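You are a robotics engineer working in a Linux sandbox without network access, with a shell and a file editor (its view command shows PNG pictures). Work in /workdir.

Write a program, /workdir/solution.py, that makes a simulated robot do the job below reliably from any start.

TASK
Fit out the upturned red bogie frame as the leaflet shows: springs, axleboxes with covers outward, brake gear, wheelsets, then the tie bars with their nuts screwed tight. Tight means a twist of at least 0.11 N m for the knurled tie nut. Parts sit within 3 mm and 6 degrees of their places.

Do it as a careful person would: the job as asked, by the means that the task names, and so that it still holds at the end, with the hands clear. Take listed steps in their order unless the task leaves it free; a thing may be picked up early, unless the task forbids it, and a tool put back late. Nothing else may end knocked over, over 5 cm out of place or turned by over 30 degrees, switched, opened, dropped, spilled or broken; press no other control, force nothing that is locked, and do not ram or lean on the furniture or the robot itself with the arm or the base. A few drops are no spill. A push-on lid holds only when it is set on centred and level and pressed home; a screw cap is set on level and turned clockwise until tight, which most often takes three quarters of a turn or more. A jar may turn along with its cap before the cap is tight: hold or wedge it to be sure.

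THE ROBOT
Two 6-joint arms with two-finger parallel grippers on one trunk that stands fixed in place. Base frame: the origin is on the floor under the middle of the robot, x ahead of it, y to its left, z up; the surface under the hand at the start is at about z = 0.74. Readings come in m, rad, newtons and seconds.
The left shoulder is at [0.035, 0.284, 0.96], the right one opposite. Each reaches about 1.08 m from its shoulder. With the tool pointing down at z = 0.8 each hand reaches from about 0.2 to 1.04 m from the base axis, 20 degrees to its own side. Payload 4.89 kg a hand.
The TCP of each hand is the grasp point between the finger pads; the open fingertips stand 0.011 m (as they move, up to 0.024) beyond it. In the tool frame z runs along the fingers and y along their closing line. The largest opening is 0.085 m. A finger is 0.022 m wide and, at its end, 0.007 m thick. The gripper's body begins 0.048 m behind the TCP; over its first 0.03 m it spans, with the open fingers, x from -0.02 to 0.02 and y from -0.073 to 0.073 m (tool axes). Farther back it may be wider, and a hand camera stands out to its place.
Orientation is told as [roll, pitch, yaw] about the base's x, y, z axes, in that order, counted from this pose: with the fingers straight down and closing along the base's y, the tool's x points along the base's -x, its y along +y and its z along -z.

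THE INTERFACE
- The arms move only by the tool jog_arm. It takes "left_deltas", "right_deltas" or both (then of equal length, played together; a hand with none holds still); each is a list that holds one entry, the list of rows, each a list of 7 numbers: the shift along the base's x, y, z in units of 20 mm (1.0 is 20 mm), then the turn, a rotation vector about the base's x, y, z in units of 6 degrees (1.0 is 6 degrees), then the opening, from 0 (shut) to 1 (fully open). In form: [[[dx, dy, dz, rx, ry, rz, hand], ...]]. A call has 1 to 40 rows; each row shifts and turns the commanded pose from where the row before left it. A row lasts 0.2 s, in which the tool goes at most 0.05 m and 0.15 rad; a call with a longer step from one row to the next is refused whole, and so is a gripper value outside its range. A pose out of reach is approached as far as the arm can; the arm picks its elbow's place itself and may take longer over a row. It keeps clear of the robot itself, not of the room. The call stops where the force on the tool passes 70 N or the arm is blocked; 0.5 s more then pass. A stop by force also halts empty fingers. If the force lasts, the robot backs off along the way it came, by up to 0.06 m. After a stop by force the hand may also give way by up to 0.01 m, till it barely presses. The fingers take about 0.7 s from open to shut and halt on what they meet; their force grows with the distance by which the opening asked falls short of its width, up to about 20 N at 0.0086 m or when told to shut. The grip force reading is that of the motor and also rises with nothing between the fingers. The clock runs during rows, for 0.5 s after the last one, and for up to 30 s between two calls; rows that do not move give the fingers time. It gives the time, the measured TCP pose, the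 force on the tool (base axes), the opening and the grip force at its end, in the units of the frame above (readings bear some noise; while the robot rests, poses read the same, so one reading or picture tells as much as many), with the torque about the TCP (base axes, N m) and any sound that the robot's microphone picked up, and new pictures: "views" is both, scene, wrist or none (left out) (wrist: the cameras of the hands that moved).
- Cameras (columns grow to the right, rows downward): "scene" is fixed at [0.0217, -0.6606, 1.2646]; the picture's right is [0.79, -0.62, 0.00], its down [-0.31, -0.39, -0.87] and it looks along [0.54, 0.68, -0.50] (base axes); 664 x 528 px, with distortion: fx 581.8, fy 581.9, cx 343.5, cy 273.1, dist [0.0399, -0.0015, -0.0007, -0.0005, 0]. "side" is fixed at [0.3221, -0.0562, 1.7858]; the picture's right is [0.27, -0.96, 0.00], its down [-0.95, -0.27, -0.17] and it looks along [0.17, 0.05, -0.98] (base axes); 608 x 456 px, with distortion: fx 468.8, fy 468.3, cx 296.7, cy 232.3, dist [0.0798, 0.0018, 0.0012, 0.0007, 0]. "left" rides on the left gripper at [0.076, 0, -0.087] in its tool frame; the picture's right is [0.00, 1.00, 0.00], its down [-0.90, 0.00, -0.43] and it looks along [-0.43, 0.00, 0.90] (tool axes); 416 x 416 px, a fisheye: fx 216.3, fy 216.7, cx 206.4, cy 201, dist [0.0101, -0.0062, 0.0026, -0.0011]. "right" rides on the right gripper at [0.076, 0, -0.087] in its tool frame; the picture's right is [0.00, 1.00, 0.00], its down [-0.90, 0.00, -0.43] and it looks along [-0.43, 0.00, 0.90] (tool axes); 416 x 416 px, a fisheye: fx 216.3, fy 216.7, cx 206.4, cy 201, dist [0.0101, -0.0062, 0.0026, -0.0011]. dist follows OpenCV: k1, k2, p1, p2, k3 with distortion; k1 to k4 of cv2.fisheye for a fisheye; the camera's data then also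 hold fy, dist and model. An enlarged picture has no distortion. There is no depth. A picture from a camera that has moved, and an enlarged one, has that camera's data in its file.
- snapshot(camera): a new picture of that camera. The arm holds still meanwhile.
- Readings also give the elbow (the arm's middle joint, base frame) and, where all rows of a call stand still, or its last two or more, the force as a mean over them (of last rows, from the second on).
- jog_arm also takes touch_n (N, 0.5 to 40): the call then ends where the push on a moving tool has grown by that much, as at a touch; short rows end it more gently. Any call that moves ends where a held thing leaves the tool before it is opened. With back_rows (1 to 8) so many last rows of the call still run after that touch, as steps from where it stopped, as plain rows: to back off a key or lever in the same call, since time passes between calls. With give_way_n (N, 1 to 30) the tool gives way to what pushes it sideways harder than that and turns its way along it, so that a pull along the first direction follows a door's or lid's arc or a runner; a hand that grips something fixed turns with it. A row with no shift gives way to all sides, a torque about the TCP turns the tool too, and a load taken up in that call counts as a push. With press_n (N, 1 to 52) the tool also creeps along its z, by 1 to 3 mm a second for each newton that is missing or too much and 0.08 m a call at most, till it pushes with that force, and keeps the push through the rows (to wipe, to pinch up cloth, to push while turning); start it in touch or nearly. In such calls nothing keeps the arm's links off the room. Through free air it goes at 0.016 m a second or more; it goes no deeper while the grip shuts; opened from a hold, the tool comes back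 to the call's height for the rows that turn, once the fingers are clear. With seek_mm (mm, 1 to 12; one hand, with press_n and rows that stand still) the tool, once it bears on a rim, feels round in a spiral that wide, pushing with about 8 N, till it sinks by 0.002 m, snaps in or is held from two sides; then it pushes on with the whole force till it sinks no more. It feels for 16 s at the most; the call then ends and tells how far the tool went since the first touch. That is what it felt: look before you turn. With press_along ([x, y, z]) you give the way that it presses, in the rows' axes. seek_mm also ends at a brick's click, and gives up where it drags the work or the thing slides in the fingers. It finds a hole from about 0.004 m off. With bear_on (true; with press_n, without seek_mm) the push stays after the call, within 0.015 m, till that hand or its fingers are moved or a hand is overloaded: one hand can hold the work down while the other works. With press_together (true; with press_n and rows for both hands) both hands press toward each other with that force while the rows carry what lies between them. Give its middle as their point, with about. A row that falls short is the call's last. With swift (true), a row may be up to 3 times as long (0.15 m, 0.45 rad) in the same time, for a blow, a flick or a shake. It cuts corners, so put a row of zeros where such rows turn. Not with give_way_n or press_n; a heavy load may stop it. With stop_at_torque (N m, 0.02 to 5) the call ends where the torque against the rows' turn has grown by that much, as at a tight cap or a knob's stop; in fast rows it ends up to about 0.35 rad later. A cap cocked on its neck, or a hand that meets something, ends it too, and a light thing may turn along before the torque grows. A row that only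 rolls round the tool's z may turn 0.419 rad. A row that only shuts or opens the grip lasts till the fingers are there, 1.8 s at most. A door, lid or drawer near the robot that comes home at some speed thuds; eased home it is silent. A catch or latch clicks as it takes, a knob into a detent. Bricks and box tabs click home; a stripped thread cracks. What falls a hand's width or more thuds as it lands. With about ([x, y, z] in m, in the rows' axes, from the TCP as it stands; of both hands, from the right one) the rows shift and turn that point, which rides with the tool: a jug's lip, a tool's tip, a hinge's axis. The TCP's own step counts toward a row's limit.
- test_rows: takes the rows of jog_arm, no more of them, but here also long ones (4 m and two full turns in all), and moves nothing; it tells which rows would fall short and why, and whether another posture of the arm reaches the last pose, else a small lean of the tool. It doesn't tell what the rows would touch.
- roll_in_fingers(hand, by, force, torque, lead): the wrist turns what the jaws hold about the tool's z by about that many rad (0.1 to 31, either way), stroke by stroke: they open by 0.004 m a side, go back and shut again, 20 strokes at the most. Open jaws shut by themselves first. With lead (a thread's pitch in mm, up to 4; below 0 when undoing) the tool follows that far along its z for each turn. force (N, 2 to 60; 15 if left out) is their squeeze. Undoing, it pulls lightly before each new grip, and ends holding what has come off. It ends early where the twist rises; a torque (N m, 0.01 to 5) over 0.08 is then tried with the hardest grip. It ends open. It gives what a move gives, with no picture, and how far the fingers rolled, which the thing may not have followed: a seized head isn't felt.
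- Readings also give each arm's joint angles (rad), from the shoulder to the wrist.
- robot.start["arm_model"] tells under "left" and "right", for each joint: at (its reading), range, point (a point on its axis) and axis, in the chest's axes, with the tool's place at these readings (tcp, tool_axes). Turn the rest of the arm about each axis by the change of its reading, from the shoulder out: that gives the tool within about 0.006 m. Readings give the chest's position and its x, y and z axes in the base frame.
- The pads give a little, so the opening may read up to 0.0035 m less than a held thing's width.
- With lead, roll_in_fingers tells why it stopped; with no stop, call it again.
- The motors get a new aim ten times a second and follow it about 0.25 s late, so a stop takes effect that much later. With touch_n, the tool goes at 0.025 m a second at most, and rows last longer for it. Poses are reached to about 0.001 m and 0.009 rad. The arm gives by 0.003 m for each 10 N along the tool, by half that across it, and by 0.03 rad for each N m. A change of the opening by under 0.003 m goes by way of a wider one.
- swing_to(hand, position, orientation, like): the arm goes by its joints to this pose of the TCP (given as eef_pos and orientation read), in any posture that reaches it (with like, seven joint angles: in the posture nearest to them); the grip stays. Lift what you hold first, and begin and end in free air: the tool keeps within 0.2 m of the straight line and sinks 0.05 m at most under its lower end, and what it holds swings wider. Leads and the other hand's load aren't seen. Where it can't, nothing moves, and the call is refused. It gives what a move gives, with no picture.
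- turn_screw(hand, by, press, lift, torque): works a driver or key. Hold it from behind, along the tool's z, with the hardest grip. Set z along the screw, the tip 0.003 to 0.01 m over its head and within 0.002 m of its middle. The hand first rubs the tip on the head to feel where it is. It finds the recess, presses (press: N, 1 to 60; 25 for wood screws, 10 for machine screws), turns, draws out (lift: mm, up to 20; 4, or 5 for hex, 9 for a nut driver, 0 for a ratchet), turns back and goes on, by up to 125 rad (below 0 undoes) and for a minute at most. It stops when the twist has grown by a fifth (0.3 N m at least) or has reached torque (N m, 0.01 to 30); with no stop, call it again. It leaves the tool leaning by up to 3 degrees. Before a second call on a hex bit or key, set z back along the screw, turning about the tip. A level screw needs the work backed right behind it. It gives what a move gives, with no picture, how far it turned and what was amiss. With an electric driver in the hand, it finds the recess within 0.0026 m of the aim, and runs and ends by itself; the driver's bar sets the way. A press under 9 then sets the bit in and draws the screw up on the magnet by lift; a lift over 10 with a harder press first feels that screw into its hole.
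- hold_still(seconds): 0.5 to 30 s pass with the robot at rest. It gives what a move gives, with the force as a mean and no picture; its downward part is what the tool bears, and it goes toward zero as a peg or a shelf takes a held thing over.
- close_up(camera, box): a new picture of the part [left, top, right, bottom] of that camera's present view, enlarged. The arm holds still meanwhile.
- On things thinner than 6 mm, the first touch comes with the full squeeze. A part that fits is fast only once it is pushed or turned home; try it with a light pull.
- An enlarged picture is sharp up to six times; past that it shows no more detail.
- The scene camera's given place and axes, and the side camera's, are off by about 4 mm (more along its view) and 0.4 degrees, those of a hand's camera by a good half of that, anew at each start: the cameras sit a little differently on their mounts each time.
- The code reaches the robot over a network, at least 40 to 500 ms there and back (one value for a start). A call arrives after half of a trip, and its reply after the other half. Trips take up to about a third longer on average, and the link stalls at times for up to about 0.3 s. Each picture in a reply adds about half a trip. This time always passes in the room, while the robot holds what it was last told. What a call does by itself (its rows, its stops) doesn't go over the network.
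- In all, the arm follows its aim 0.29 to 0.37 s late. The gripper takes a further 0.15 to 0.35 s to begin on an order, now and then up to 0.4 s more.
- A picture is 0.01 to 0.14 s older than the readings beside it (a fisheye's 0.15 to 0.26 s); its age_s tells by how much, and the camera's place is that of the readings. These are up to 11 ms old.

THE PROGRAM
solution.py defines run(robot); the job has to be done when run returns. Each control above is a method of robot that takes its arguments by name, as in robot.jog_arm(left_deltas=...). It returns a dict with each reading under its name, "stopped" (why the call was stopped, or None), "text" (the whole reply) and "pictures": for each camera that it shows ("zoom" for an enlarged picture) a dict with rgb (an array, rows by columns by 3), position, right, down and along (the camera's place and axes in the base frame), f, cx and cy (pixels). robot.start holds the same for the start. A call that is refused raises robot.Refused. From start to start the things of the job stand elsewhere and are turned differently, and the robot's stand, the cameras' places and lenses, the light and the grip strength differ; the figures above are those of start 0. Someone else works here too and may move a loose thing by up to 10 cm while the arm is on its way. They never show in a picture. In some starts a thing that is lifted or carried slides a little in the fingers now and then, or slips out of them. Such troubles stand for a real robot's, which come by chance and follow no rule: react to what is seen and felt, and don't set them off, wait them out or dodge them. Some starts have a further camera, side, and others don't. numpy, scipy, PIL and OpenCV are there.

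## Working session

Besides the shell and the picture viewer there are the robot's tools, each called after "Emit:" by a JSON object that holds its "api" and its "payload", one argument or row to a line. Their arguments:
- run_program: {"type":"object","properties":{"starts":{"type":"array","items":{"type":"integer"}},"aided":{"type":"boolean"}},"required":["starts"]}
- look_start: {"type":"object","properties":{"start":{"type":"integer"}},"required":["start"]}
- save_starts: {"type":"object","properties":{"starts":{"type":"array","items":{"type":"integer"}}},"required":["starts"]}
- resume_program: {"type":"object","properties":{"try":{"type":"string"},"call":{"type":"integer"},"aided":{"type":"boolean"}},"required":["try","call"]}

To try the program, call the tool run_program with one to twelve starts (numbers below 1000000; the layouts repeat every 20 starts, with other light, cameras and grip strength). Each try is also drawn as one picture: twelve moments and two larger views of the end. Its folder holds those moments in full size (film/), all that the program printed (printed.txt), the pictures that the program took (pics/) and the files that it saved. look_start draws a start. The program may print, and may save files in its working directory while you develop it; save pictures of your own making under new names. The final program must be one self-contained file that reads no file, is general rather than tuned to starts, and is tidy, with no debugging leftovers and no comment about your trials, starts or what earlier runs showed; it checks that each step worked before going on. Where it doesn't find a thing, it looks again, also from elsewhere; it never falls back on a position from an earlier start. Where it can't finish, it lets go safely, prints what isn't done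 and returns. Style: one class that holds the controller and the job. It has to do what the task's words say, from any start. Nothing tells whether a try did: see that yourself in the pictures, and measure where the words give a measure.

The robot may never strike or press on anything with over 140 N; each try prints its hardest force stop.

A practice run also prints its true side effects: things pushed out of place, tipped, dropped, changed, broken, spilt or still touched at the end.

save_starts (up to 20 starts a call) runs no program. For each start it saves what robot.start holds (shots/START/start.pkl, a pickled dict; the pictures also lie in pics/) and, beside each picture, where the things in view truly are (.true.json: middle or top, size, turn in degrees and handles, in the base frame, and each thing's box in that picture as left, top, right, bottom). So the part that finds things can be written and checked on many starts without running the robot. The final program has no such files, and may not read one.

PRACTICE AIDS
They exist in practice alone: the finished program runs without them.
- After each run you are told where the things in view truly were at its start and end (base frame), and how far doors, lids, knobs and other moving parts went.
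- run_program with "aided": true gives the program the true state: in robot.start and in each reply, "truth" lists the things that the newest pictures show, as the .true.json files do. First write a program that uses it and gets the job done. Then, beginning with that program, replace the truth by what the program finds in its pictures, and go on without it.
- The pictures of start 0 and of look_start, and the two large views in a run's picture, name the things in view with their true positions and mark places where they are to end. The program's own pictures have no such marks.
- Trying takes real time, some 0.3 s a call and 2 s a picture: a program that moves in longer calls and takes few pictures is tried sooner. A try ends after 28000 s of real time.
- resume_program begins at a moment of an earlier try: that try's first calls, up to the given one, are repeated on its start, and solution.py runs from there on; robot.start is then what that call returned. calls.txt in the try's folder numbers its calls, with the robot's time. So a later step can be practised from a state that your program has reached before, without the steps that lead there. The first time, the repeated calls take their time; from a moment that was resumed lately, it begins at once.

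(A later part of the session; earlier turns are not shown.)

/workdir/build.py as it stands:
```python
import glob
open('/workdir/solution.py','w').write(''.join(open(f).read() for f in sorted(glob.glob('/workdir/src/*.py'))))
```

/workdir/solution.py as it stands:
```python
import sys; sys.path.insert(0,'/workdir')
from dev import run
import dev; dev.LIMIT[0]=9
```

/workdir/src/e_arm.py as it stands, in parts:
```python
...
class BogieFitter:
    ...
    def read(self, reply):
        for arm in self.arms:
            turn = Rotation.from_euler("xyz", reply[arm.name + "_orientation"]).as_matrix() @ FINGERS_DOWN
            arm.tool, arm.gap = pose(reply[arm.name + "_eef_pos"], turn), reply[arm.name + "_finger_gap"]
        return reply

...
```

```bash
cd /workdir && cat src/d_*.py src/e_*.py
```

```text
def spins(count, span=2 * np.pi):
    return [pose(turn=span * k / count * Z) for k in range(count)]


def overturn(body):
    return pose(2 * body.middle, np.pi * X)


def stances(body, turns, yaws):
    """The poses in which the solid lies on the plane z = 0 after each of the turns, at each of the yaws."""
    rests = [pose(turn=turn) @ pose(-body.middle) for turn in turns]
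    return [yaw @ nudged(rest, -apply(rest, body.corners)[:, 2].min() * Z) for rest in rests for yaw in yaws]


def seats(x, y, z, heading=lambda i, j: 0):
    """The mirrored places of a kind of part in the frame; `heading` counts quarter turns."""
    return [pose(mm(x * i, y * j, z), heading(i, j) * QUARTER * Z) for i, j in SIGNS if (x or i > 0) and (y or j > 0)]


def pinch(point, axis, width, depth, *shifts):
    """A way to hold a part: the tips go `depth` past the point, which may lie `shifts` off the pads' middle."""
    return Record(point=mm(*point), axis=axis, width=width * MM, depth=depth * MM,
                  shifts=np.r_[0, mm(*shifts), -mm(*shifts)])


def kind_of_part(name, body, colour, symmetry, step, tumbles, holds, places, gates, reversible=False, proud=0):
    """A kind of part.

    symmetry: in how many turns about z it looks the same; reversible: whether it does so upside down.
    step: the grain of the search for it; tumbles: the quarter turns that lay it on its other sides.
    gates: the heights over its place where it enters something; proud: how far over it the part first rests.
    """
    span = np.pi if symmetry == 2 else 2 * np.pi
    headings = spins(min(90, round(0.4 * span * body.radius / (step * MM))), span)
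    flips = [pose(), overturn(body)][:1 + reversible]
    tumbles = [QUARTER * turn for turn in tumbles]
    return Record(name=name, body=body, colour=colour, round=symmetry > 2, step=step * MM, tumbles=tumbles,
                  twins=np.array([spin @ flip for flip in flips for spin in spins(symmetry)]),
                  upright=stances(body, [0 * X], spins(4) if symmetry > 2 else headings),
                  fallen=stances(body, tumbles, spins(24) if symmetry > 2 else headings),
                  holds=holds, seats=places, gates=mm(*gates), proud=proud * MM)


BRASS, BRONZE, BLUE, STEEL = (0.45, 9), (0.3, 9), (-9, -0.12), (-0.15, 0.3)
SPRING = kind_of_part("spring", SPRING_BODY, BRASS, 24, 0.7, [X],
                      [pinch((0, 0, 9), Y, 13.7, 4, 3, 6), pinch((0, 0, 9), Z, 17.5, 4)],
                      seats(55, 64, 26), (44, 17), reversible=True)
AXLEBOX = kind_of_part("axlebox", AXLEBOX_BODY, BRONZE, 1, 1.2, [X, -X, Y, 2 * X],
                       [pinch((0, 1.5, 10), Y, 23, 4), pinch((0, 0, 9), X, 32, 4), pinch((0, 1.5, 10), Z, 19.8, 4)],
                       seats(55, 64, 44, lambda i, j: 1 - j), (25,))
BEAM = kind_of_part("brake beam", BEAM_BODY, BLUE, 1, 1.5, [X, -X, 2 * X],
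                    [pinch((0, 0, 6), Y, 12, 4, 14), pinch((0, 0, 19), X, 5.2, 4, 6, 9),
                     pinch((16, 0, 6), Z, 12, 4, 32)],
                    seats(15, 0, 48, lambda i, j: -i), (19,))
LINK = kind_of_part("brake link", LINK_BODY, BRASS, 2, 1, [X],
                    [pinch((0, 0, 5.5), axis, width, 3.3, 6) for axis, width in ((Y, 12.8), (X, 43.7), (Z, 10.8))],
                    seats(0, 0, 60), (17,), reversible=True)
WHEELSET = kind_of_part("wheelset", WHEELSET_BODY, STEEL, 2, 2, [],
                        [pinch((0, 0, 0), Y, 13.7, 10)], seats(55, 0, 59, lambda i, j: 1), (16,))
BAR = kind_of_part("tie bar", BAR_BODY, STEEL, 2, 2, [1.07 * X, 2 * X],
                   [pinch((0, 0, 11), Y, 11.9, 3.5, 12), pinch((0, 0, 11), X, 60, 3, 9), pinch((0, 0, 8), Z, 15.8, 4)],
                   seats(0, 64, 66.2), (21,))
NUT = kind_of_part("nut", NUT_BODY, BRASS, 24, 0.7, [X],
                   [pinch((0, 0, 6), Y, 15.3, 4, 3, 6), pinch((0, 0, 6), Z, 11.9, 4)],
                   seats(110, 64, 72), (15,), reversible=True, proud=6)
KINDS = [SPRING, AXLEBOX, BEAM, LINK, WHEELSET, BAR, NUT]
BRASS_KINDS = [AXLEBOX, SPRING, LINK, NUT]

LEVEL_SLACK = np.r_[mm(10, 10, 0.3), 0.001, 0.001, 0.3]
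TILTED_SLACK = np.r_[mm(5, 5, 3), 0.15, 0.15, 0.3]
RESTING_SLACK = np.r_[mm(1, 1, 0.1), 0.001, 0.001, 0.02]
SEATED_SLACK = np.r_[mm(2, 2, 2), 0.03, 0.03, 0.1]
STANDING_SLACK = np.r_[mm(3, 3, 0.05), 1e-5, 1e-5, 0.002]
SHORT_HELD_SLACK = np.r_[mm(0.1, 1, 3), 0.002, 0.004, 0.004]
LONG_HELD_SLACK = np.r_[mm(2, 1, 3), 0.002, 0.006, 0.004]


def twins_of(part):
    """The turns that leave the part as good as it is; one that is known to fit `one_way` only isn't turned over."""
    return np.array([twin for twin in part.kind.twins if twin[2, 2] > 0 or not part.one_way])


def is_brass(kind):
    return kind.colour[0] > 0


# ---------------------------------------------------------------------------------------------------- the job

SURFACE = 0.74
TRAVEL_HEIGHT = SURFACE + 0.165
WRIST_OFFSET = 0.134
HOVER_HEIGHT = 0.1
STAND_OFF = 0.035
DROP = 8 * MM
RELEASE_PLAY = 8 * MM
TRIAL_OFFSETS = mm(0 * X, 0.5 * X, 0 * X, *0.7 * AROUND[1:], 0 * X, *1.2 * AROUND)
MOST_LEAN = 1.0
TOUCH = 5
NUT_TORQUE = 0.15


def tool_pose(values):
    """The tool's pose from its position, its lean (a level rotation vector) and its yaw."""
    return pose(values[:3], [*values[3:5], 0]) @ pose(turn=values[5] * Z) @ pose(turn=FINGERS_DOWN)


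def middle_yaw(arm, position):
    """The yaw at which the last joint stands in the middle of its range."""
    x, y = position[:2] - arm.shoulder[:2]
    return np.arctan2(y, x) + arm.side * np.arcsin(min(1, WRIST_OFFSET / np.hypot(x, y)))


def tool_values(arm, T):
    lean = swing(-Z, T[:3, 2])
    level = pose(turn=-lean)[:3, :3] @ T[:3, :3] @ FINGERS_DOWN
    middle = middle_yaw(arm, T[:3, 3])
    off_middle = (np.arctan2(level[1, 0], level[0, 0]) - middle + np.pi) % (2 * np.pi) - np.pi
    return np.r_[T[:3, 3], lean[:2], middle + off_middle]


def viewpoint(target, away, yaw=0.0, pitch=0.0, slant=CAMERA_SLANT):
    """The tool's pose whose camera sees the target from so far away, `slant` off the fingers' direction."""
    turn = pose(turn=yaw * Z) @ pose(turn=pitch * Y) @ pose(turn=FINGERS_DOWN)
    return nudged(turn, target - apply(turn, MOUNT[:3, 3] + away * np.array([-np.sin(slant), 0, np.cos(slant)])))


def in_reach(arm, T):
    """Whether the arm is long enough for this pose of the tool, with its wrist above the work."""
    wrist = apply(T, -0.242 * Z)
    aside = pose(turn=middle_yaw(arm, wrist) * Z)[:3, 1]
    forearm_end = wrist - 0.1 * unit(np.cross(T[:3, 2], aside)) + WRIST_OFFSET * arm.side * aside
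    return np.linalg.norm(forearm_end - arm.shoulder) < 0.795 and forearm_end[2] > SURFACE + 0.15


def leaned(arm, T, pivot):
    """The tool's pose, leaned about the pivot as far as it takes to reach it."""
    axis = unit(np.cross(pivot - arm.shoulder, Z))
    leans = (pose(pivot, angle * axis) @ pose(-pivot) @ T for angle in np.arange(0, 1, 0.04))
    return next((lean for lean in leans if in_reach(arm, lean)), T)


def raised(arm, T):
    T = nudged(T, max(0, TRAVEL_HEIGHT - T[2, 3]) * Z)
    return leaned(arm, T, T[:3, 3])


def drawn_back(T, share=1.0):
    return T @ pose(-share * STAND_OFF * Z)


def path_through(arm, goals, stride, twist):
    """Poses from the arm's aim through the goals, no farther apart than `stride` and `twist`."""
    path = [arm.aim]
    for goal in goals:
        a, b = tool_values(arm, path[-1]), tool_values(arm, goal)
        shift, lean, yaw = (np.linalg.norm(v) for v in np.split(b - a, [3, 5]))
        path += [tool_pose(v) for v in np.linspace(a, b, 2 + int(max(shift / stride, (lean + yaw) / twist)))[1:]]
    return path


def rows_along(arm, path):
    return {arm.name + "_deltas": [[np.r_[shift / 0.02, np.degrees(turn) / 6, arm.opening / FULL_GAP].tolist()
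                                    for shift, turn in map(change, path, path[1:])]]}


def grips(part, holds, yaw):
    """Ways to pinch the part, the plainest and nearest to the yaw first; `held` is its pose in the shut hand."""
    facing, options = tool_pose([0, 0, 0, 0, 0, yaw])[:3, 1], []
    up = part.pose[:3, 2] if tilt_of(part.pose) < 0.7 else Z
    for rank, hold in enumerate(holds):
        axes = [spin[:3, :3] @ hold.axis for spin in spins(12 if part.kind.round and hold.axis is not Z else 1, np.pi)]
        for closing in np.r_[axes, np.negative(axes)] @ part.pose[:3, :3].T:
            down, slope = unit(closing * (closing @ up) - up), np.arcsin(np.clip(closing[2], -1, 1))
            square = pose(apply(part.pose, hold.point), np.c_[np.cross(closing, down), closing, down])
            options += [(0.5 * rank + abs(slope) - 0.05 * facing @ closing + 3 * abs(roll) + 2 * abs(lean)
                         + 40 * abs(shift) + 150 * lift + cramp, hold, square, roll, lean, shift, lift, play, margin)
                        for roll in ((0,) if part.kind.round else (0, 0.2, -0.2, 0.4, -0.4)) if abs(slope) < 0.8
                        for lean in (0, 0.15, -0.15, 0.3, -0.3, 0.6, -0.6, 0.95, -0.95)
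                        for shift in hold.shifts for lift in mm(0, 2, 4)
                        for play, margin, cramp in ((16, 7, 0), (14, 2.5, 0.25), (8, 2, 0.6))]
    for _, hold, square, roll, lean, shift, lift, play, margin in sorted(options, key=lambda option: option[0]):
        offset = pose(turn=lean * Y) @ pose([shift, 0, hold.depth - lift - tip_reach(hold.width)])
        yield Record(tool=square @ pose(turn=roll * X) @ offset, held=inverse(square @ offset) @ part.pose,
                     width=hold.width, gap=hold.width + play * MM, margin=margin * MM,
                     style=(hold.width, roll, lean, shift, lift))


def require(condition, complaint):
    if not condition:
        raise RuntimeError(complaint)


class BogieFitter:
    """Drives both arms through the job. A step that didn't work raises RuntimeError and is tried anew."""

    def __init__(self, robot):
        self.robot = robot
        self.arms = [Record(name=name, side=side, shoulder=np.array([0.06, 0.42 * side, 0.96]), opening=FULL_GAP,
                            camera=Record(fix=pose()), parked=False, load=None, grip=None)
                     for name, side in (("right", -1), ("left", 1))]
        self.read(robot.start)
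        for arm in self.arms:
            arm.aim, arm.samples = arm.tool, 1
        self.frame = self.board = self.wanted = None
        self.fixtures, self.loose, self.fitted, self.failed_grips = [], [], [], []
        self.laps = itertools.count()

    # ------------------------------------------------------------------------------------------------ moving

    def read(self, reply):
        for arm in self.arms:
            turn = Rotation.from_euler("xyz", reply[arm.name + "_orientation"]).as_matrix() @ FINGERS_DOWN
            arm.tool, arm.gap = pose(reply[arm.name + "_eef_pos"], turn), reply[arm.name + "_finger_gap"]
        return reply

    def move(self, arm, *goals, gap=None, stride=0.04, rest=0, **options):
        """Takes the tool through the goals and tells whether it got there.

        The tool hunts round the commanded pose, which can't be read; `arm.aim` is a running estimate of it.
        """
        arm.opening = arm.opening if gap is None else min(gap, FULL_GAP)
        path = path_through(arm, goals, stride, 0.145)
        path += [path[-1]] * rest
        for first in range(0, len(path) - 1, 40):
            leg = path[first:first + 41]
            stopped = self.read(self.robot.jog_arm(**rows_along(arm, leg), **options))["stopped"]
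            shift, turn = change(leg[-1], arm.tool)
            way = unit(change(leg[0], leg[-1])[0])
            short = way * (shift @ way) * bool(stopped)
            astray = np.linalg.norm(shift - short) > 5 * MM or np.linalg.norm(turn) > 0.03
            arm.samples = 1 if astray else min(arm.samples + 1, 7)
            arm.aim = nudged(leg[-1], short + (shift - short) / arm.samples, turn / arm.samples)
            if stopped or astray:
                return False
        return True

    def can_pass(self, arm, *goals):
        """Asks the robot whether the arm gets through these poses without meeting the robot itself."""
        return "fall short" not in self.robot.test_rows(**rows_along(arm, path_through(arm, goals, 0.3, 0.8)))["text"]

    def park(self, arm):
        if not arm.parked:
            self.move(arm, raised(arm, arm.aim), tool_pose([0.48, 0.52 * arm.side, SURFACE + 0.33, 0, 0, 0]))
            arm.parked = True

    def travel(self, arm, goal, gap=None):
        """Parks the other arm and goes to the goal over the top of the work."""
        self.park(self.arms[arm.side < 0])
        arm.parked = False
        self.move(arm, raised(arm, arm.aim), raised(arm, goal), goal, gap=gap, rest=2)

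    def settle(self, arm, goal, within=0.6 * MM):
        """Waits a while for the tool to stand right on the goal."""
        for _ in range(7):
            error = change(arm.tool, goal)[0]
            require(np.linalg.norm(error) < 7 * MM, "the hand didn't get to its place")
            if np.linalg.norm(error * [1, 1, 0.3]) < within:
                return
            self.move(arm, goal)

    def arm_for(self, point):
        return min(self.arms, key=lambda arm: np.linalg.norm(point - arm.shoulder) + 0.04 * arm.parked)

    # ------------------------------------------------------------------------------------------------ looking

    def look(self, arm, target, half):
        """An enlarged picture of what lies within `half` of the target, from where the hand is."""
        lens = self.robot.start["pictures"][arm.name]
        *across, depth = apply(inverse(arm.tool @ MOUNT), target)
        corners = (across + np.array([[-half], [half]])) / max(depth, 0.02)
        corners = unit(corners) * np.arctan(np.linalg.norm(corners, axis=1, keepdims=True))
        box = np.clip([lens["cx"], lens["cy"]] + lens["f"] * corners, 0, lens["rgb"].shape[1::-1])
        reply = self.robot.close_up(camera=arm.name, box=box.round().astype(int).ravel().tolist())
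        in_front = [Record(body=fingers(round(arm.gap / MM)), pose=arm.tool)]
        if arm.load:
            in_front.append(Record(body=arm.load.body, pose=arm.tool @ arm.grip.held))
        return make_view(reply["pictures"]["zoom"], arm.camera, in_front)

    def look_from(self, arm, target, half, *stand):
        self.travel(arm, leaned(arm, viewpoint(target, *stand), target), gap=0 if arm.load else FULL_GAP)
        return self.look(arm, target, half)

    def look_round(self, arm, thing):
        """Two pictures of the thing, from the sides where the least stands in the way."""
        middle, radius, points = middle_of(thing), thing.body.radius, apply(thing.pose, thing.body.points)
        stands = [(0.24 + 0.8 * radius, yaw, 0, 0.55 - 1.3 * radius)
                  for yaw in middle_yaw(arm, middle) + np.arange(-2.4, 2.5, 0.8)]
        turns = abs(np.array(stands)[:, 1] - tool_values(arm, arm.aim)[5])
        eyes = [apply(leaned(arm, viewpoint(middle, *stand), middle), MOUNT[:3, 3]) for stand in stands]
        worth = [unscreened(points, eye, self.things(but=thing)).mean() for eye in eyes] - 0.03 * turns
        first = np.argmax(worth[:-2] + worth[2:])
        chosen = sorted([first, first + 2], key=turns.item)
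        return [self.look_from(arm, middle, radius + 0.03, *stands[k]) for k in chosen]
```

```bash
cd /workdir && cat src/f_*.py src/g_*.py
```

```text
    # ------------------------------------------------------------------------------------------------ the bench

    def things(self, but=None):
        return [thing for thing in (self.frame, *self.fixtures, *self.fitted, *self.loose) if thing is not but]

    def forget(self, part):
        """Strikes the part off the loose ones, with any unconfirmed sighting at its place."""
        self.loose = [other for other in self.loose if other is not part
                      and (other.sure or np.linalg.norm(middle_of(other) - middle_of(part)) > 0.022)]

    def find_level(self, body, around, yaws, views, span, step):
        """The best match of a large solid that stands level near a point."""
        seeds = sweep(body, pose(around), [pose(turn=yaw * Z) for yaw in yaws], views, [], span, step)
        screens = [] if body is FRAME else [self.frame]
        return max((refine(body, T, views, screens, 2 * step, np.r_[mm(50, 50, 0.01), 1e-5, 1e-5, 0.3])
                    for _, T in seeds[:3]), key=lambda match: match.gain)

    def frame_guesses(self, arm):
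        """Poses that the frame may have: the last one measured, then those that pictures from above suggest."""
        level, heading = SURFACE + BOARD_TOP, QUARTER
        if self.frame:
            yield self.frame.pose
            level, heading = self.frame.pose[2, 3], change(pose(), self.frame.pose)[1][2]
        for x, y in (0.56, 0), (0.5, 0.15), (0.5, -0.15), (0.7, 0.1), (0.7, -0.1):
            view = self.look_from(arm, np.array([x, y, level + 0.03]), 0.27, 0.5, 0, 0, 0.3)
            yaws = heading + np.arange(-QUARTER, QUARTER, 0.06)
            match = self.find_level(FRAME, (x, y, level), yaws, [view], 0.2, 4 * MM)
            if match.quality > 0.25:
                yield match.pose

    def find_frame(self, arms):
        """Measures the frame from several sides; the first time, that also trues the cameras' mounts."""
        cameras = [] if self.frame else [arm.camera for arm in arms]
        slack = np.r_[mm(20, 20, 3 if cameras else 0.02), 1e-4, 1e-4, 0.1]
        for T in self.frame_guesses(arms[0]):
            views = [self.look_from(arm, T[:3, 3] + [0, aside, 0.05], 0.42 * away, away, yaw, pitch)
                     for arm in arms for away, yaw, pitch, aside in
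                     [(0.27, 1.5, 0.44, -0.04), (0.25, 1.5, -0.15, 0.05), (0.24, 0, -0.2, 0.06 * arm.side),
                      (0.25, -1.5, -0.15, -0.05), (0.38, -1.5, 0.44, 0)]]
            for camera in cameras:
                camera.fix = pose()
            for spread in mm(8, 2):
                fitted = [Record(body=part.body, pose=T @ part.seat) for part in self.fitted]
                match = refine(FRAME, T, views, fitted, spread, slack, cameras=cameras)
                T = match.pose
            if match.quality > 0.4:
                self.frame = match
                for part in self.fitted:
                    part.pose = T @ part.seat
                return
        raise RuntimeError("the frame wasn't found")

    def frame_stands(self, views, seat, within, screens=()):
        """Whether close pictures show the frame with this seat still where it was measured."""
        match = refine(FRAME, self.frame.pose, views, [*self.fitted, *screens], 2 * MM, STANDING_SLACK)
        return match.quality > 0.35 and apart(self.frame.pose @ seat, match.pose @ seat) < within

    def find_leaflet(self):
        """The leaflet stands close behind the board, and the hand has to keep off it."""
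        foot = self.frame.pose[:3, 3] + [0.3, 0, -BOARD_TOP]
        for arm in self.arms[::-1]:
            view = self.look_from(arm, foot + [0.03, 0, 0.11], 0.3, 0.5, 0, -0.3, 0.3)
            match = self.find_level(LEAFLET, foot, np.arange(-0.6, 0.6, 0.03), [view], 0.2, 6 * MM)
            if match.quality > 0.4:
                return self.fixtures.append(match)

    def look_over(self, point, yaw):
        arm = self.arm_for(point)
        pitch = np.clip(1.5 * (0.6 - point[0]), 0, 0.35) * max(0, np.cos(yaw))
        return self.look_from(arm, point, 0.15, 0.42, -arm.side * yaw, pitch)

    def survey(self):
        """Looks over the whole bench, in each lap from another side."""
        middle, lap = self.frame.pose[:3, 3], next(self.laps)
        yaw, wider = (0, 0.9, 1.8, -0.9, -1.8)[lap % 5], 0.04 * (lap % 3)
        views = [self.look_over(middle + [x, y, 0], yaw)
                 for k, y in enumerate(np.linspace(0.4 + wider, -0.4 - wider, 5))
                 for x in (-0.07, 0.17 + 0.75 * wider)[::(-1) ** k]]
        if not self.board:
            foot = middle + [0.04, 0, -BOARD_TOP]
            match = self.find_level(BOARD, foot, np.arange(-0.3, 0.3, 0.015), views, 0.12, 4 * MM)
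            self.board = match if match.quality > 0.4 else None
        if self.board:
            self.scan(views, thorough=lap > 0)

    # ------------------------------------------------------------------------------------------------ finding parts

    def grounds(self, point, body, span):
        """The planes that a part near the point may rest on, with their slack: level, or over the board's edge."""
        x, y, _ = apply(inverse(self.frame.pose), point)
        found = [(self.frame.pose @ pose([x, y, 14 * MM]), LEVEL_SLACK)] * int(abs(x) < 0.135 and abs(y) < 0.085)
        local = apply(inverse(self.board.pose), point) * [1, 1, 0]
        beyond = abs(local[:2]) - BOARD_EDGES
        levels = [BOARD_TOP] * int(beyond.max() < span) + [0] * int(beyond.max() > -span)
        found += [(self.board.pose @ pose(local + level * Z), LEVEL_SLACK) for level in levels]
        for axis in np.nonzero((beyond > -span) & (beyond < body.radius + span))[0]:
            out = np.eye(3)[axis] * np.sign(local[axis])
            edge = local - beyond[axis] * out + BOARD_TOP * Z
            found += [(self.board.pose @ pose(edge, slope * np.cross(Z, out)) @ pose(beyond[axis] * out), TILTED_SLACK)
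                      for slope in ((0.08, 0.22, 0.38) if body.radius > 0.03 else (0.27, 0.5))]
        return found

    def is_borne(self, match, tilted):
        """Whether the board and the table would bear the part in this pose."""
        on_board = inverse(self.board.pose) @ match.pose
        lowest = apply(on_board, match.body.corners)[:, 2].min()
        over_board = (abs(apply(on_board, match.body.middle)[:2]) < BOARD_EDGES + 2 * MM).all()
        gap = clearance(match.body, match.pose, [self.board, self.frame], 3 * MM)
        if min(gap, lowest) <= -2.5 * MM:
            return False
        return (lowest < 3 * MM and gap < 2 * MM) if tilted else (lowest < 3 * MM or over_board)

    def match_part(self, kind, T, views, slack):
        """A part matched to the pictures; its `credit` is its gain, less the `doubt` that it could rest so.

        Glare may wash the colour out of a flat face, so a very good match of the shape counts without the colour too.
        """
        match, tilted = refine(kind.body, T, views, self.things(), kind.step, slack), slack is TILTED_SLACK
        doubt = 0.06 * tilted + 0.3 * (not self.is_borne(match, tilted))
        coloured = max(share_within(view.tint[covered(view, [match], 0)], kind.colour) for view in views)
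        if coloured < 0.5 and (match.quality < 0.66 or kind is SPRING):
            match.quality, match.gain = 0, -1
        return Record(**vars(match), doubt=doubt, credit=match.gain - doubt * abs(match.gain), kind=kind, slack=slack,
                      sure=False, one_way=False, troubles=0)

    def identify(self, point, kinds, views, span, fallen, hints=()):
        """The part that best explains the pictures, with its middle near the point or about as a hint has it.

        Without a span, the point may lie anywhere on the part.
        """
        matches = [self.match_part(hint.kind, hint.pose, views, TILTED_SLACK) for hint in hints]
        most = 4 if span else 2
        for kind in kinds:
            poses = kind.upright + kind.fallen * (fallen or kind.round)
            seeds = [(score, T, slack) for ground, slack in self.grounds(point, kind.body, span or 0.015)
                     for score, T in sweep(kind.body, ground, poses, views, self.things(), span, kind.step)[:most]]
            matches += [self.match_part(kind, T, views, slack)
                        for _, T, slack in sorted(seeds, key=lambda seed: -seed[0])[:2 * most]]
        best = max(matches, key=lambda match: match.credit)
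        if span:
            matches.append(self.match_part(best.kind, best.pose, views, TILTED_SLACK))
            matches += [self.match_part(best.kind, best.pose @ other, views, best.slack)
                        for other in (pose(turn=np.pi * Z), *map(pose, 1.5 * best.kind.step * AROUND))]
        return max(matches, key=lambda match: match.credit)

    def count(self, kind):
        return sum(part.kind is kind for part in self.loose + self.fitted)

    def scan(self, views, thorough):
        """Notes the parts that these pictures show and that aren't known yet."""
        border = 0.12 if thorough else 0.07
        spots = []
        for view in views:
            tint = np.pad(view.tint, 7, mode="edge")
            for column, row in corners_in(view):
                point = point_at(view, np.array([column, row]), SURFACE + 0.018)
                x, y, _ = apply(inverse(self.board.pose), point)
                if -BOARD_EDGES[0] - 0.035 < x < BOARD_EDGES[0] + 0.2 and abs(y) < BOARD_EDGES[1] + border:
                    spots.append((view, row, column, point, tint[row:row + 15, column:column + 15]))
        for kinds in [WHEELSET], [BEAM], BRASS_KINDS, [BAR]:
            if not is_brass(kinds[0]) and self.count(kinds[0]) >= len(kinds[0].seats):
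                continue
            spacing, tried = min(kind.body.radius for kind in kinds) / 2, []
            for view, row, column, point, tint in spots:
                if (not is_brass(kinds[0]) and share_within(tint, kinds[0].colour) < 0.3
                        or any(np.linalg.norm(point - other) < spacing for other in tried)
                        or covered(view, view.in_front + self.things(), 5)[row, column]):
                    continue
                tried.append(point)
                near = [other for other in views if in_picture(other, project(other, point + spacing * AROUND)).any()]
                match = self.identify(point, kinds, near, None, thorough)
                if match.quality > 0.25:
                    self.loose.append(match)
        for part in sorted(self.loose, key=lambda part: (part.sure, part.quality - part.doubt)):
            if not is_brass(part.kind) and self.count(part.kind) > len(part.kind.seats):
                self.loose = [other for other in self.loose if other is not part]

    def inspect(self, guess):
        """Measures a loose part anew from close by, and gives it if it is there."""
        point = middle_of(guess)
        views = self.look_round(self.arm_for(point), guess)
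        self.forget(guess)
        kinds = BRASS_KINDS if is_brass(guess.kind) else [guess.kind]
        part = self.identify(point, kinds, views, 0.012, is_brass(guess.kind), [guess])
        if part.quality < 0.58:
            part = self.identify(point, kinds, views, 0.022, True, [guess])
        if part.quality < (0.47 if is_brass(part.kind) else 0.34):
            return None
        part.sure, part.troubles, part.one_way = True, guess.troubles, guess.one_way and part.kind is guess.kind
        if part.one_way and part.pose[:3, 2] @ guess.pose[:3, 2] < 0:
            part.pose = part.pose @ overturn(part.body)
        self.loose.append(part)
        return part

    def find(self, kind):
        """A loose part of this kind, freshly measured."""
        def priority(part):
            way = min(np.linalg.norm(middle_of(part) - arm.tool[:3, 3]) for arm in self.arms)
            return (0, not part.one_way, part.troubles, way) if part.kind is kind else (1, part.quality)

        for lap in 1, 2, 3:
            while suspects := [part for part in self.loose
                               if part.kind is kind or is_brass(kind) and is_brass(part.kind) and not part.sure]:
                part = self.inspect(min(suspects, key=priority))
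                if part and part.kind is kind:
                    return part
            require(lap < 3, f"no {kind.name} was found")
            self.survey()

    # ------------------------------------------------------------------------------------------------ planning

    def obstacles(self, part):
        """What the hand keeps off while it handles the part; other people's things may lie beside the board."""
        y = apply(inverse(self.board.pose), middle_of(part))[1]
        outward = np.sign(y) * max(0, abs(y) + 0.047 - abs(BESIDE_BOARD.corners[:, 1]).min())
        return [*self.things(but=part), Record(body=BESIDE_BOARD, pose=self.board.pose @ pose(outward * Y))]

    def room_at(self, arm, T, gaps, things, enough):
        """How far the hand stays from the things with the tool at T; negative where it can't be there."""
        if not in_reach(arm, T) or abs(tool_values(arm, T)[5] - middle_yaw(arm, T[:3, 3])) > 2.75:
            return -1
        sunk_board = Record(body=BOARD, pose=nudged(self.board.pose, (MM - enough) * Z))
        for body in *(fingers(round(gap / MM)) for gap in gaps), HOUSING:
            if enough < 0 or apply(T, body.corners)[:, 2].min() < self.board.pose[2, 3] + MM:
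                return -1
            enough = clearance(body, T, [sunk_board, *things], enough)
        return enough

    def can_grip(self, arm, part, grip, things):
        """Whether the open fingers get round the part with this grip, and none like it has failed."""
        return (not any(np.linalg.norm(shift) < 0.015 and np.linalg.norm(turn) < 0.25
                        for shift, turn in (change(T, grip.tool) for T in self.failed_grips[-3:]))
                and clearance(fingers(round(grip.gap / MM)), grip.tool, [part], 2 * MM) > 1.5 * MM
                and self.room_at(arm, grip.tool, (grip.gap, grip.width), things, grip.margin) >= grip.margin)

    def best_target(self, arm, grip, targets, most_lean, things):
        """Of these poses for the gripped part, that with most room for the hand and least lean and turn, if any."""
        best, yaw = (-np.inf, None), tool_values(arm, grip.tool)[5]
        for target, T in zip(targets, targets @ inverse(grip.held)):
            if (lean := np.pi - tilt_of(T)) < most_lean:
                cost = 20 * lean + abs(tool_values(arm, T)[5] - yaw)
                if 4 - cost > best[0]:
                    room = self.room_at(arm, T, (grip.width, grip.width + RELEASE_PLAY), things, 4 * MM) / MM
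                    if room > 1 and room - cost > best[0]:
                        best = room - cost, target
        return best[1]

    def plan(self, part, holds, targets, most_lean):
        """The plainest grip that takes the part to one of the target poses, with its `arm` and `target`, if any."""
        things, middle = self.obstacles(part), middle_of(part)
        nearest = self.arm_for(middle)
        for arm in [nearest, self.arms[nearest.side < 0]][:1 + int(abs(middle[1]) < 0.2)] if len(targets) else ():
            tried = []
            possible = (grip for grip in grips(part, holds, middle_yaw(arm, middle))
                        if -(targets[:, 2, :3] @ grip.held[2, :3]).min() > np.cos(most_lean)
                        and tried.count(grip.style) < 3 and self.can_grip(arm, part, grip, things))
            for grip in itertools.islice(possible, 25):
                tried.append(grip.style)
                grip.arm, grip.target = arm, self.best_target(arm, grip, targets, most_lean, things)
                if grip.target is None:
                    continue
                start, end = grip.tool, grip.target @ inverse(grip.held)
                self.park(self.arms[arm.side < 0])
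                if self.can_pass(arm, raised(arm, drawn_back(start)), drawn_back(start), start, raised(arm, start),
                                 raised(arm, end), end, drawn_back(end), raised(arm, drawn_back(end))):
                    return grip
        return None

    def resting_places(self, part, turns, headings):
        """Poses of the part just above the nearest clear stretches of the board."""
        things, inward = self.things(but=part), apply(inverse(self.board.pose), middle_of(part))[:2] * [0.3, 0.9]
        spots = itertools.product(np.arange(-0.12, 0.13, 0.03), np.arange(-0.36, 0.37, 0.03), (0.07, 0.04, 0.012))
        poses, places = stances(part.body, turns, headings), []
        for x, y, room in sorted(spots, key=lambda spot: np.linalg.norm(spot[:2] - inward) - 4 * spot[2]):
            for T in pose([x, y, BOARD_TOP + DROP]) @ poses if len(places) < 3 * len(poses) else ():
                if ((abs(apply(T, part.body.corners)[:, :2]) < BOARD_EDGES - 0.01).all()
                        and clearance(part.body, self.board.pose @ T, things, room) >= room):
                    places.append(self.board.pose @ T)
        return np.array([place @ twin for place in places for twin in twins_of(part)])

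    def plan_relocation(self, part, seat):
        """A grip that takes the part to a clear spot: upright, else lying ready to be stood up, else anyhow."""
        def toward(turns, headings):
            return self.plan(part, part.kind.holds, self.resting_places(part, turns, headings), MOST_LEAN)

        like_seat = pose(turn=(self.frame.pose @ seat)[:3, :3]) @ pose(turn=-Z) @ spins(5, 2.5)
        if grip := toward([0 * X], like_seat) or not part.kind.round and toward([0 * X], spins(12)):
            return grip
        sides = [turn for turn in part.kind.tumbles if np.linalg.norm(turn) < 2]
        for heading in spins(6) if sides else ():
            if grip := toward(sides, [heading]):
                present, part.pose = part.pose, nudged(grip.target, -DROP * Z)
                can_go_on = toward([0 * X], spins(12))
                part.pose = present
                if can_go_on:
                    return grip
        return toward([*sides, np.pi * X], spins(12))
```

```bash
cd /workdir && cat src/h_*.py; cat t22.py; cat stub.py; cat dev.py
```

```text
    # ------------------------------------------------------------------------------------------------ handling

    def holds(self, arm):
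        return bool(arm.load) and abs(arm.gap - arm.grip.width) < 3 * MM

    def pick(self, part, grip):
        arm, in_part = grip.arm, inverse(part.pose) @ grip.tool
        self.failed_grips.append(grip.tool)
        self.travel(arm, drawn_back(grip.tool), gap=grip.gap)
        view = self.look(arm, middle_of(part), part.body.radius + 0.02)
        match = refine(part.body, part.pose, [view], self.things(but=part), 1.5 * MM, RESTING_SLACK)
        require(match.quality > 0.25, f"the {part.kind.name} is no longer where it was")
        goal = grip.tool = match.pose @ in_part
        if self.move(arm, drawn_back(goal, 0.7), touch_n=TOUCH):
            self.settle(arm, drawn_back(goal, 0.7))
            if self.move(arm, goal, stride=4 * MM, rest=1, touch_n=TOUCH):
                self.settle(arm, goal, 1.5 * MM)
        require(apart(arm.tool, goal) < 3 * MM, f"the fingers stopped short of the {part.kind.name}")
        self.move(arm, gap=0, rest=2)
        require(abs(arm.gap - grip.width) < 2.2 * MM, f"the fingers didn't shut squarely on the {part.kind.name}")
        grip.held = grip.taken = pose(apply(inverse(arm.tool), goal[:3, 3]) * [1, 0, 1]) @ grip.held
        arm.load, arm.grip, self.failed_grips = part, grip, []
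        self.forget(part)

    def release(self, arm, gap):
        """Takes the push off, opens the fingers a little and draws them straight back."""
        self.move(arm, nudged(arm.aim, max(0, arm.tool[2, 3] - arm.aim[2, 3]) * Z))
        self.move(arm, gap=gap, rest=2)
        arm.load = None
        back = drawn_back(arm.aim, 0.6)
        self.move(arm, back, raised(arm, back), stride=0.02)

    def set_down(self, arm, target):
        part, goal = arm.load, target @ inverse(arm.grip.held)
        self.travel(arm, nudged(goal, 0.015 * Z))
        require(self.holds(arm), f"the {part.kind.name} slipped out")
        self.settle(arm, nudged(goal, 0.015 * Z))
        self.move(arm, nudged(goal, -(DROP + 4 * MM) * Z), stride=2 * MM, touch_n=3)
        self.release(arm, arm.grip.gap)
        part.pose, part.sure = nudged(target, -DROP * Z), False
        self.loose.append(part)

    def relocate(self, part, seat):
        """Takes a part that can't be fitted as it lies to a clear spot, or else the neighbour that is in the way."""
        grip = self.plan_relocation(part, seat)
        if not grip:
            neighbour = min((other for other in self.loose if other is not part), default=None,
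                            key=lambda other: clearance(part.body, part.pose, [other], 0.1))
            require(neighbour and clearance(part.body, part.pose, [neighbour], 0.1) < 0.06,
                    f"the {part.kind.name} can't be gripped where it lies")
            if not (part := self.inspect(neighbour)):
                return
            require(grip := self.plan_relocation(part, seat), f"the {part.kind.name} can't be cleared away")
        self.pick(part, grip)
        self.set_down(grip.arm, grip.target)

    def look_at_load(self, arm):
        """Measures how the part sits in the fingers now, and gives the pictures."""
        part, grip = arm.load, arm.grip
        require(self.holds(arm), f"the {part.kind.name} slipped out")
        middle, *ends = apply(arm.tool @ grip.taken, part.body.middle + np.outer([0, 0.9, -0.9], part.body.radius * X))
        if part.body.radius > 0.04:
            aims, slack = [middle, max(ends, key=arm.tool[:3, 0].dot)], LONG_HELD_SLACK
        else:
            aims, slack = [middle], SHORT_HELD_SLACK
        views = [self.look(arm, aim, 0.055) for aim in aims]
        match = max((refine(part.body, arm.tool @ nudged(grip.taken, slide * Z), views, [], MM, slack, arm.tool[:3, :3])
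                     for slide in mm(0, -3, 3, 6, 9)),
                    key=lambda match: match.gain * (1 - 15 * abs((inverse(arm.tool) @ match.pose - grip.taken)[2, 3])))
        require(match.quality > 0.3, f"the {part.kind.name} has shifted in the fingers")
        grip.held = inverse(arm.tool) @ match.pose
        return views

    def insert(self, arm, seat):
        """Lowers the held part into its seat; where it catches on the way, lifts it, measures and tries beside.

        A nut has so little play that it is first aimed at its stud as the picture of the nut shows that.
        """
        kind, sighted = arm.load.kind, 0 * X
        hover = HOVER_HEIGHT - apply(seat, kind.body.corners)[:, 2].min()
        well_in = kind.proud + min(6 * MM, 0.3 * (kind.gates[-1] - kind.proud))

        def tool_at(height):
            return nudged(self.frame.pose @ seat, sighted + height * Z) @ inverse(arm.grip.held) @ pose(aside)

        for attempt, aside in enumerate(TRIAL_OFFSETS):
            self.travel(arm, tool_at(hover))
            views = self.look_at_load(arm)
            if attempt == 2 or not self.frame_stands(views, seat, 2.5 * MM):
                self.find_frame([arm])
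                self.travel(arm, tool_at(hover))
                views = self.look_at_load(arm)
            if kind is NUT:
                foot = self.frame.pose @ pose(seat[:3, 3] * [1, 1, 0])
                sighted = change(foot, refine(STUD, foot, views, [], MM, STANDING_SLACK).pose)[0] * (attempt < 6)
            for gate, stride in zip(kind.gates, mm(5, 2)):
                if not self.move(arm, tool_at(gate), stride=stride, rest=1, touch_n=TOUCH):
                    break
                self.settle(arm, tool_at(gate), 0.4 * MM)
            else:
                self.move(arm, tool_at(kind.proud - 4 * MM), stride=2 * MM, touch_n=TOUCH)
            require(self.holds(arm), f"the {kind.name} slipped out")
            if arm.tool[2, 3] < tool_at(well_in)[2, 3]:
                arm.load.pose = self.frame.pose @ seat
                return self.release(arm, arm.grip.width + RELEASE_PLAY)
            self.move(arm, tool_at(hover), stride=0.01)
        raise RuntimeError(f"the {kind.name} doesn't go into its place")

    def part_in(self, kind, seat):
        """The part in this seat with its `height` over it, if it sits rightly; one that doesn't counts as loose."""
        place = Record(body=kind.body, pose=self.frame.pose @ seat)
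        arm = min(self.arms, key=lambda arm: arm.parked)
        views = self.look_round(arm, place)
        if not self.frame_stands(views, seat, MM, [place]):
            self.find_frame([arm])
            place.pose = self.frame.pose @ seat
            views = self.look_round(arm, place)
        self.loose = [part for part in self.loose if np.linalg.norm(middle_of(part) - middle_of(place)) > 0.02]
        part = max((self.match_part(kind, self.frame.pose @ seat @ pose(height * Z) @ spin, views, SEATED_SLACK)
                    for height in np.arange(0, kind.gates[-1], 3 * MM) for spin in spins(4 if kind.body.wire else 1)),
                   key=lambda match: match.gain)
        *aside, part.height = apply(inverse(self.frame.pose @ seat), middle_of(part)) - kind.body.middle
        if part.quality < 0.35:
            return None
        if np.hypot(*aside) < 2.5 * MM and part.height < kind.proud + 2.5 * MM and tilt_of(part.pose) < 0.1:
            part.seat, part.pose = seat, place.pose
            return part
        self.loose.append(part)
        return None

    def tighten(self, nut):
        """Takes the nut anew, square on its stud, and runs it down till the twist rises.

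        A nut that is down and still spins hasn't taken the thread; it comes off again, to go on the other way up.
        """
        arm, seat = min(self.arms, key=lambda arm: arm.parked), nut.seat
        foot = (self.frame.pose @ seat)[:3, 3]
        goal = tool_pose([*foot + (nut.height + 2.5 * MM + tip_reach(15 * MM)) * Z, 0, 0, middle_yaw(arm, foot)])
        self.travel(arm, drawn_back(goal, 0.6), gap=0.03)
        self.settle(arm, drawn_back(goal, 0.6))
        self.move(arm, goal, stride=4 * MM, rest=1, touch_n=TOUCH)
        self.settle(arm, goal)
        for _ in range(1 + round(abs(nut.height) / (1.5 * MM))):
            stopped = self.read(self.robot.roll_in_fingers(hand=arm.name, by=31, lead=1, torque=NUT_TORQUE))["stopped"]
            arm.aim, arm.samples = arm.tool, 1
            if stopped:
                break
        self.release(arm, 0.03)
        was_down, nut = nut.height < 1.5 * MM, self.part_in(NUT, seat)
        require(nut and nut.height < 1.5 * MM, "the nut isn't down on the tie bar")
        if was_down and not stopped:
            nut.pose, nut.one_way, self.wanted = nut.pose @ overturn(nut.body), True, nut
            self.relocate(nut, seat)
        require("twist" in (stopped or ""), "the nut didn't come tight")

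    # ------------------------------------------------------------------------------------------------ the steps

    def bring(self, kind, seat):
        """Puts a loose part of this kind into the seat."""
        for _ in range(6):
            part = self.wanted = self.find(kind)
            if grip := self.plan(part, kind.holds[:1], self.frame.pose @ seat @ twins_of(part), 0.35):
                self.pick(part, grip)
                return self.insert(grip.arm, inverse(self.frame.pose) @ grip.target)
            self.relocate(part, seat)
        raise RuntimeError(f"the {kind.name} can't be brought into a grip for fitting")

    def free_hands(self):
        """Sets down what a hand still holds, and lifts the open hands off the work."""
        for arm in self.arms:
            if arm.load and arm.gap > 3 * MM:
                arm.grip.width, arm.grip.tool, arm.load.pose = arm.gap, arm.tool, arm.tool @ arm.grip.held
                for turns in filter(None, ([0 * X], arm.load.kind.tumbles)):
                    places = self.resting_places(arm.load, turns, spins(12))
                    if (target := self.best_target(arm, arm.grip, places, MOST_LEAN, self.things())) is not None:
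                        self.set_down(arm, target)
                        break
            if not arm.parked and (not arm.load or arm.gap < 3 * MM):
                self.release(arm, max(arm.opening, arm.gap + RELEASE_PLAY * (arm.opening == 0)))

    def recover(self):
        """After a trouble: frees the hands and looks again round the part that gave it and over the frame."""
        lost = [arm.tool[:3, 3] for arm in self.arms if arm.load and arm.gap < 3 * MM]
        self.free_hands()
        if part := self.wanted:
            self.wanted = None
            part.troubles += 1
            if any(part is other for other in self.loose) and self.inspect(part):
                return
            for x, y, _ in *lost, middle_of(part):
                self.scan([self.look_over(np.array([x, y, SURFACE]), yaw) for yaw in (0, 1.5)], thorough=True)

    def fit(self, kind, seat):
        """Fills one seat, and sees that it is done."""
        for attempt in range(10):
            try:
                if attempt:
                    self.recover()
                if not (part := attempt and self.part_in(kind, seat)):
                    self.bring(kind, seat)
                    require(part := self.part_in(kind, seat), f"the {kind.name} isn't seen in its place")
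                if kind is NUT:
                    self.tighten(part)
                return self.fitted.append(part)
            except (RuntimeError, self.robot.Refused) as trouble:
                print(f"Trying again: {trouble}.")
        raise RuntimeError(f"a {kind.name} couldn't be fitted")

    def run(self):
        try:
            self.find_frame(self.arms)
            self.find_leaflet()
            for _ in range(3):
                if not self.board:
                    self.survey()
            require(self.board, "the board wasn't found")
            self.fixtures += [Record(body=CHOCKS, pose=part.pose) for part in self.loose if part.kind is WHEELSET]
            for kind in KINDS:
                for seat in kind.seats:
                    self.fit(kind, seat)
        except (RuntimeError, self.robot.Refused) as trouble:
            left = {kind.name: len(kind.seats) - sum(part.kind is kind for part in self.fitted) for kind in KINDS}
            print(f"Stopped: {trouble}. Not fitted:", ", ".join(f"{n} x {name}" for name, n in left.items() if n))
            with contextlib.suppress(RuntimeError, self.robot.Refused):
                self.free_hands()
        for arm in self.arms:
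            self.park(arm)


def run(robot):
    BogieFitter(robot).run()
from t17 import *
import re
cases=[('013_start73',71,72),('013_start72',74,75),('013_start61',135,136),('013_start61',142,143),('013_start61',145,146),('013_start61',149,150),('013_start70',164,165),('012_start50',76,77),('012_start50',106,107),('012_start46',185,186)]
for run,*ns in [cases[int(k)] for k in sys.argv[1:]] or cases:
    t=time.process_time(); m,V=prep(run,*ns); out=[]; last=[0]
    def log(*a):
        if a[0]==' ident': out[:]=[a[1]]
        elif a[2]: last[0]=re.sub(r'array|[() ]|(?<=\d)\.(?!\d)|-(?=0\.\D)','',str(a[2][1:]))
    m.log=log; m.pick=lambda p,g:(out.append(last[0]),setattr(g.arm,'load',p),m.forget(p))
    def sd(arm,T): p=arm.load; p.pose=nudged(T,-DROP*Z); m.loose.append(p); out.append('->%.0f'%np.degrees(tilt_of(T)))
    m.set_down=sd
    g=min(m.loose,key=lambda p:np.linalg.norm(middle_of(p)-V[0].raw['target']))
    try: chain(m,m.inspect(g)); out.append(last[0])
    except RuntimeError as e: out.append(str(e))
    print(run[9:],*out,'cpu %.0f'%(time.process_time()-t))
import sys; sys.path.insert(0,'/workdir')
from dev import run
from dv import *
import dv,traceback
LIMIT=[99]
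class Dev(BogieFitter):
    def __init__(s,robot):
        s.out=open('log.txt','w',buffering=1); s.n=0; s.t=0; s.calls=0; s.truth=robot.start.get('truth'); s.tag=''; super().__init__(robot)
        dv.print=s.trouble; s.troubles=0
    def trouble(s,*a):
        s.log('!!',*a); print('%.0f'%s.t,*a); s.troubles+=1
        if s.troubles>=LIMIT[0]: raise SystemExit
    def log(s,*a): print('%6.1f'%s.t,*a,file=s.out)
    def read(s,r):
        s.last=r; s.t=r['time_s']; s.truth=r.get('truth') or s.truth
        if sys._getframe(1).f_code.co_name=='tighten': s.log('ROLL',[(np.array(r[h+'_eef_pos'])*1e3).round(1) for h in('left','right') if r[h+'_eef_pos'][2]<.9],r['stopped'],[l for l in r['text'].split('\n') if not l.startswith(('left_','right_','time','chest'))])
        return super().read(r)
    def move(s,arm,*goals,**kw):
        if os.path.exists('/workdir/STOP'): raise SystemExit
        ok=super().move(arm,*goals,**kw); f=sys._getframe(1); nm=f.f_code.co_name
        if nm in('travel','settle'): nm=f.f_back.f_code.co_name+'>'+nm[0]
        e=change(goals[-1] if goals else arm.aim,arm.tool); st=s.last['stopped']
        s.log('  mv',arm.name[0],nm,ok,(arm.tool[:3,3]*1e3).round(1),tool_values(arm,arm.tool)[3:].round(2),'e',(e[0]*1e3).round(1),'%.3f'%np.linalg.norm(e[1]),'gap %.1f'%(arm.gap*1e3),s.last[arm.name+'_contact_force'],'' if ok else 'TOUCH' if st and 'as much as was asked' in st else 'STOP '+str([l for l in s.last['text'].split('\n') if not l.startswith(('left_','right_','time','chest'))]))
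        return ok
    def state(s): return dict(frame=s.frame and s.frame.pose,board=s.board and s.board.pose,fixtures=[(f.body is LEAFLET,f.pose) for f in s.fixtures],loose=[(p.kind.name,p.pose) for p in s.loose],fitted=[(p.kind.name,p.seat) for p in s.fitted],fix=[a.camera.fix for a in s.arms],load=[a.load and (a.load.kind.name,a.grip.held) for a in s.arms])
    def look(s,arm,target,half):
        v=super().look(arm,target,half); f=sys._getframe(1)
        while f.f_code.co_name in('look_from','look_round','look_over','<listcomp>','<genexpr>'): f=f.f_back
        s.n+=1; v.name='v%03d_%s%s'%(s.n,f.f_code.co_name,s.tag); A=v.given
        pickle.dump(dict(rgb=v.rgb,f=v.f,cx=v.centre[0],cy=v.centre[1],position=A[:3,3],right=A[:3,0],down=A[:3,1],along=A[:3,2],fix=arm.camera.fix,target=target,state=s.state(),
             read={k:x for k,x in s.last.items() if k.startswith(('left_','right_'))}),open(v.name+'.pkl','wb'))
        s.log('  pic',v.name,v.rgb.shape[:2]); return v
    def show(s,p): return '%s q%.2f %s tilt %.0f'%(p.kind.name,p.quality,(middle_of(p)*1e3).round(1),np.degrees(tilt_of(p.pose)))
    def find_level(s,body,*a):
        m=super().find_level(body,*a); s.log('LEVEL',fmt(m.pose),'q%.2f'%m.quality); return m
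    def find_frame(s,*a):
        super().find_frame(*a); s.log('FRAME',fmt(s.frame.pose),'q%.2f'%s.frame.quality,[fmt(a.camera.fix) for a in s.arms]); s.frame0=s.frame.pose
    def spy(s,fn,*a):
        got=[]; old=dv.refine
        def r(*x,**k): got.append(old(*x,**k)); return got[-1]
        dv.refine=r
        try: return fn(*a),got
        finally: dv.refine=old; s.got=got
    def frame_stands(s,views,seat,*a):
        ok,got=s.spy(super().frame_stands,views,seat,*a); m=got[0]; d=change(s.frame.pose@seat,m.pose@seat)
        s.log(' stands',ok,'q%.2f'%m.quality,(d[0][:2]*1e3).round(1),'%.2f'%np.degrees(d[1][2])); return ok
    def look_at_load(s,arm):
        h=arm.grip.held; s.got=[]
        try: return s.spy(super().look_at_load,arm)[0]
        finally:
          if s.got:
            m=max(s.got,key=lambda m:m.gain); d=change(arm.grip.taken,arm.grip.held if arm.grip.held is not h else inverse(arm.tool)@m.pose); s.log(' held',arm.load.kind.name,'q%.2f'%m.quality,(d[0]*1e3).round(1),np.degrees(d[1]).round(1))
    def holds(s,arm):
        f=sys._getframe(1)
        if f.f_code.co_name=='insert':
            L=f.f_locals; s.log(' DEPTH',L['kind'].name,L['attempt'],'%.1f'%(1e3*(arm.tool[2,3]-L['tool_at'](L['kind'].proud)[2,3])),(L['sighted'][:2]*1e3).round(1) if L['kind'] is NUT else '')
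        return super().holds(arm)
    def scan(s,*a,**k):
        n=len(s.loose); t=time.process_time(); super().scan(*a,**k); s.log('SCAN',[sum(p.kind is k for p in s.loose) for k in KINDS],'cpu %.0f'%(time.process_time()-t),[s.show(p) for p in s.loose[n:]] if n else '')
    def identify(s,*a):
        m=super().identify(*a)
        if a[3]: s.log(' ident',s.show(m))
        return m
    def plan(s,part,*a):
        t=time.process_time(); g=super().plan(part,*a)
        s.log(' plan',part.kind.name,g and (g.arm.name,tool_values(g.arm,g.tool)[3:].round(2),tool_values(g.arm,g.target@inverse(g.held))[3:].round(2),(apply(g.held,part.body.middle)*1e3).round(1),'gap %.0f margin %.1f'%(g.gap*1e3,g.margin*1e3)),'cpu %.1f'%(time.process_time()-t)); return g
    def can_pass(s,*a):
        ok=super().can_pass(*a)
        if not ok: s.log('  cannot pass')
        return ok
    def pick(s,part,grip):
        try: s.spy(super().pick,part,grip)
        finally:
            if s.got: m=s.got[0]; d=change(part.pose,m.pose); s.log(' pregrasp',part.kind.name,'q%.2f'%m.quality,(d[0]*1e3).round(1),np.degrees(d[1]).round(1))
    def part_in(s,kind,seat):
        p,got=s.spy(super().part_in,kind,seat); m=max([m for m in got if m.body is kind.body],key=lambda m:m.gain); d=inverse(s.frame.pose@seat)@m.pose
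        s.log('SEAT',kind.name,bool(p),'q%.2f'%m.quality,((apply(d,kind.body.middle)-kind.body.middle)*1e3).round(1),'tilt %.1f'%np.degrees(tilt_of(d)),'cpu %.0f'%time.process_time()); return p
    def restore(s,S):
        K={k.name:k for k in KINDS}; s.frame=Record(body=FRAME,pose=S['frame']); s.frame0=S['frame']; s.board=Record(body=BOARD,pose=S['board']); s.fixtures=[Record(body=LEAFLET if l else CHOCKS,pose=T) for l,T in S['fixtures']]
        s.loose=[Record(kind=K[n],body=K[n].body,pose=T,quality=.5,sure=False,troubles=0,one_way=False,doubt=0) for n,T in S['loose']]; s.fitted=[Record(kind=K[n],body=K[n].body,seat=T,pose=S['frame']@T) for n,T in S['fitted']]
        s.failed_grips=[]
        for a,f in zip(s.arms,S['fix']): a.camera.fix=f
def run(robot):
    m=Dev(robot)
    try: m.run(); m.log('END',len(m.fitted)); print('fitted',len(m.fitted))
    except SystemExit: m.log('ABORT')
    except Exception: m.log(traceback.format_exc()); raise
def resume(robot,run,n,count):
    robot.start['pictures']=pickle.load(open('/workdir/shots/1/start.pkl','rb'))['pictures']
    m=Dev(robot); m.restore(pickle.load(open(glob.glob(f'/workdir/runs/{run}/v{n:03d}_*.pkl')[0],'rb'))['state']); next(m.laps)
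    try:
        for k,s in [(k,s) for k in KINDS for s in k.seats][len(m.fitted):][:count]: m.fit(k,s)
        m.log('END',len(m.fitted)); print('fitted',len(m.fitted))
    except SystemExit: m.log('ABORT')
    except Exception: m.log(traceback.format_exc()); raise
```

```bash
cd /workdir && python lint.py && python build.py && wc -l solution.py && python -c "import ast;ast.parse(open('solution.py').read())" && grep -n "open(\|import " solution.py; ls STOP 2>/dev/null; df -h /workdir | tail -1
```

```text
1305 lines; over 120: 0
1304 solution.py
7:import contextlib
8:import functools
9:import itertools
10:from types import SimpleNamespace as Record
12:import cv2
13:import numpy as np
14:from scipy.spatial import ConvexHull
15:from scipy.spatial.transform import Rotation
/dev/vda        252G  7.0G   75G   9% /
```

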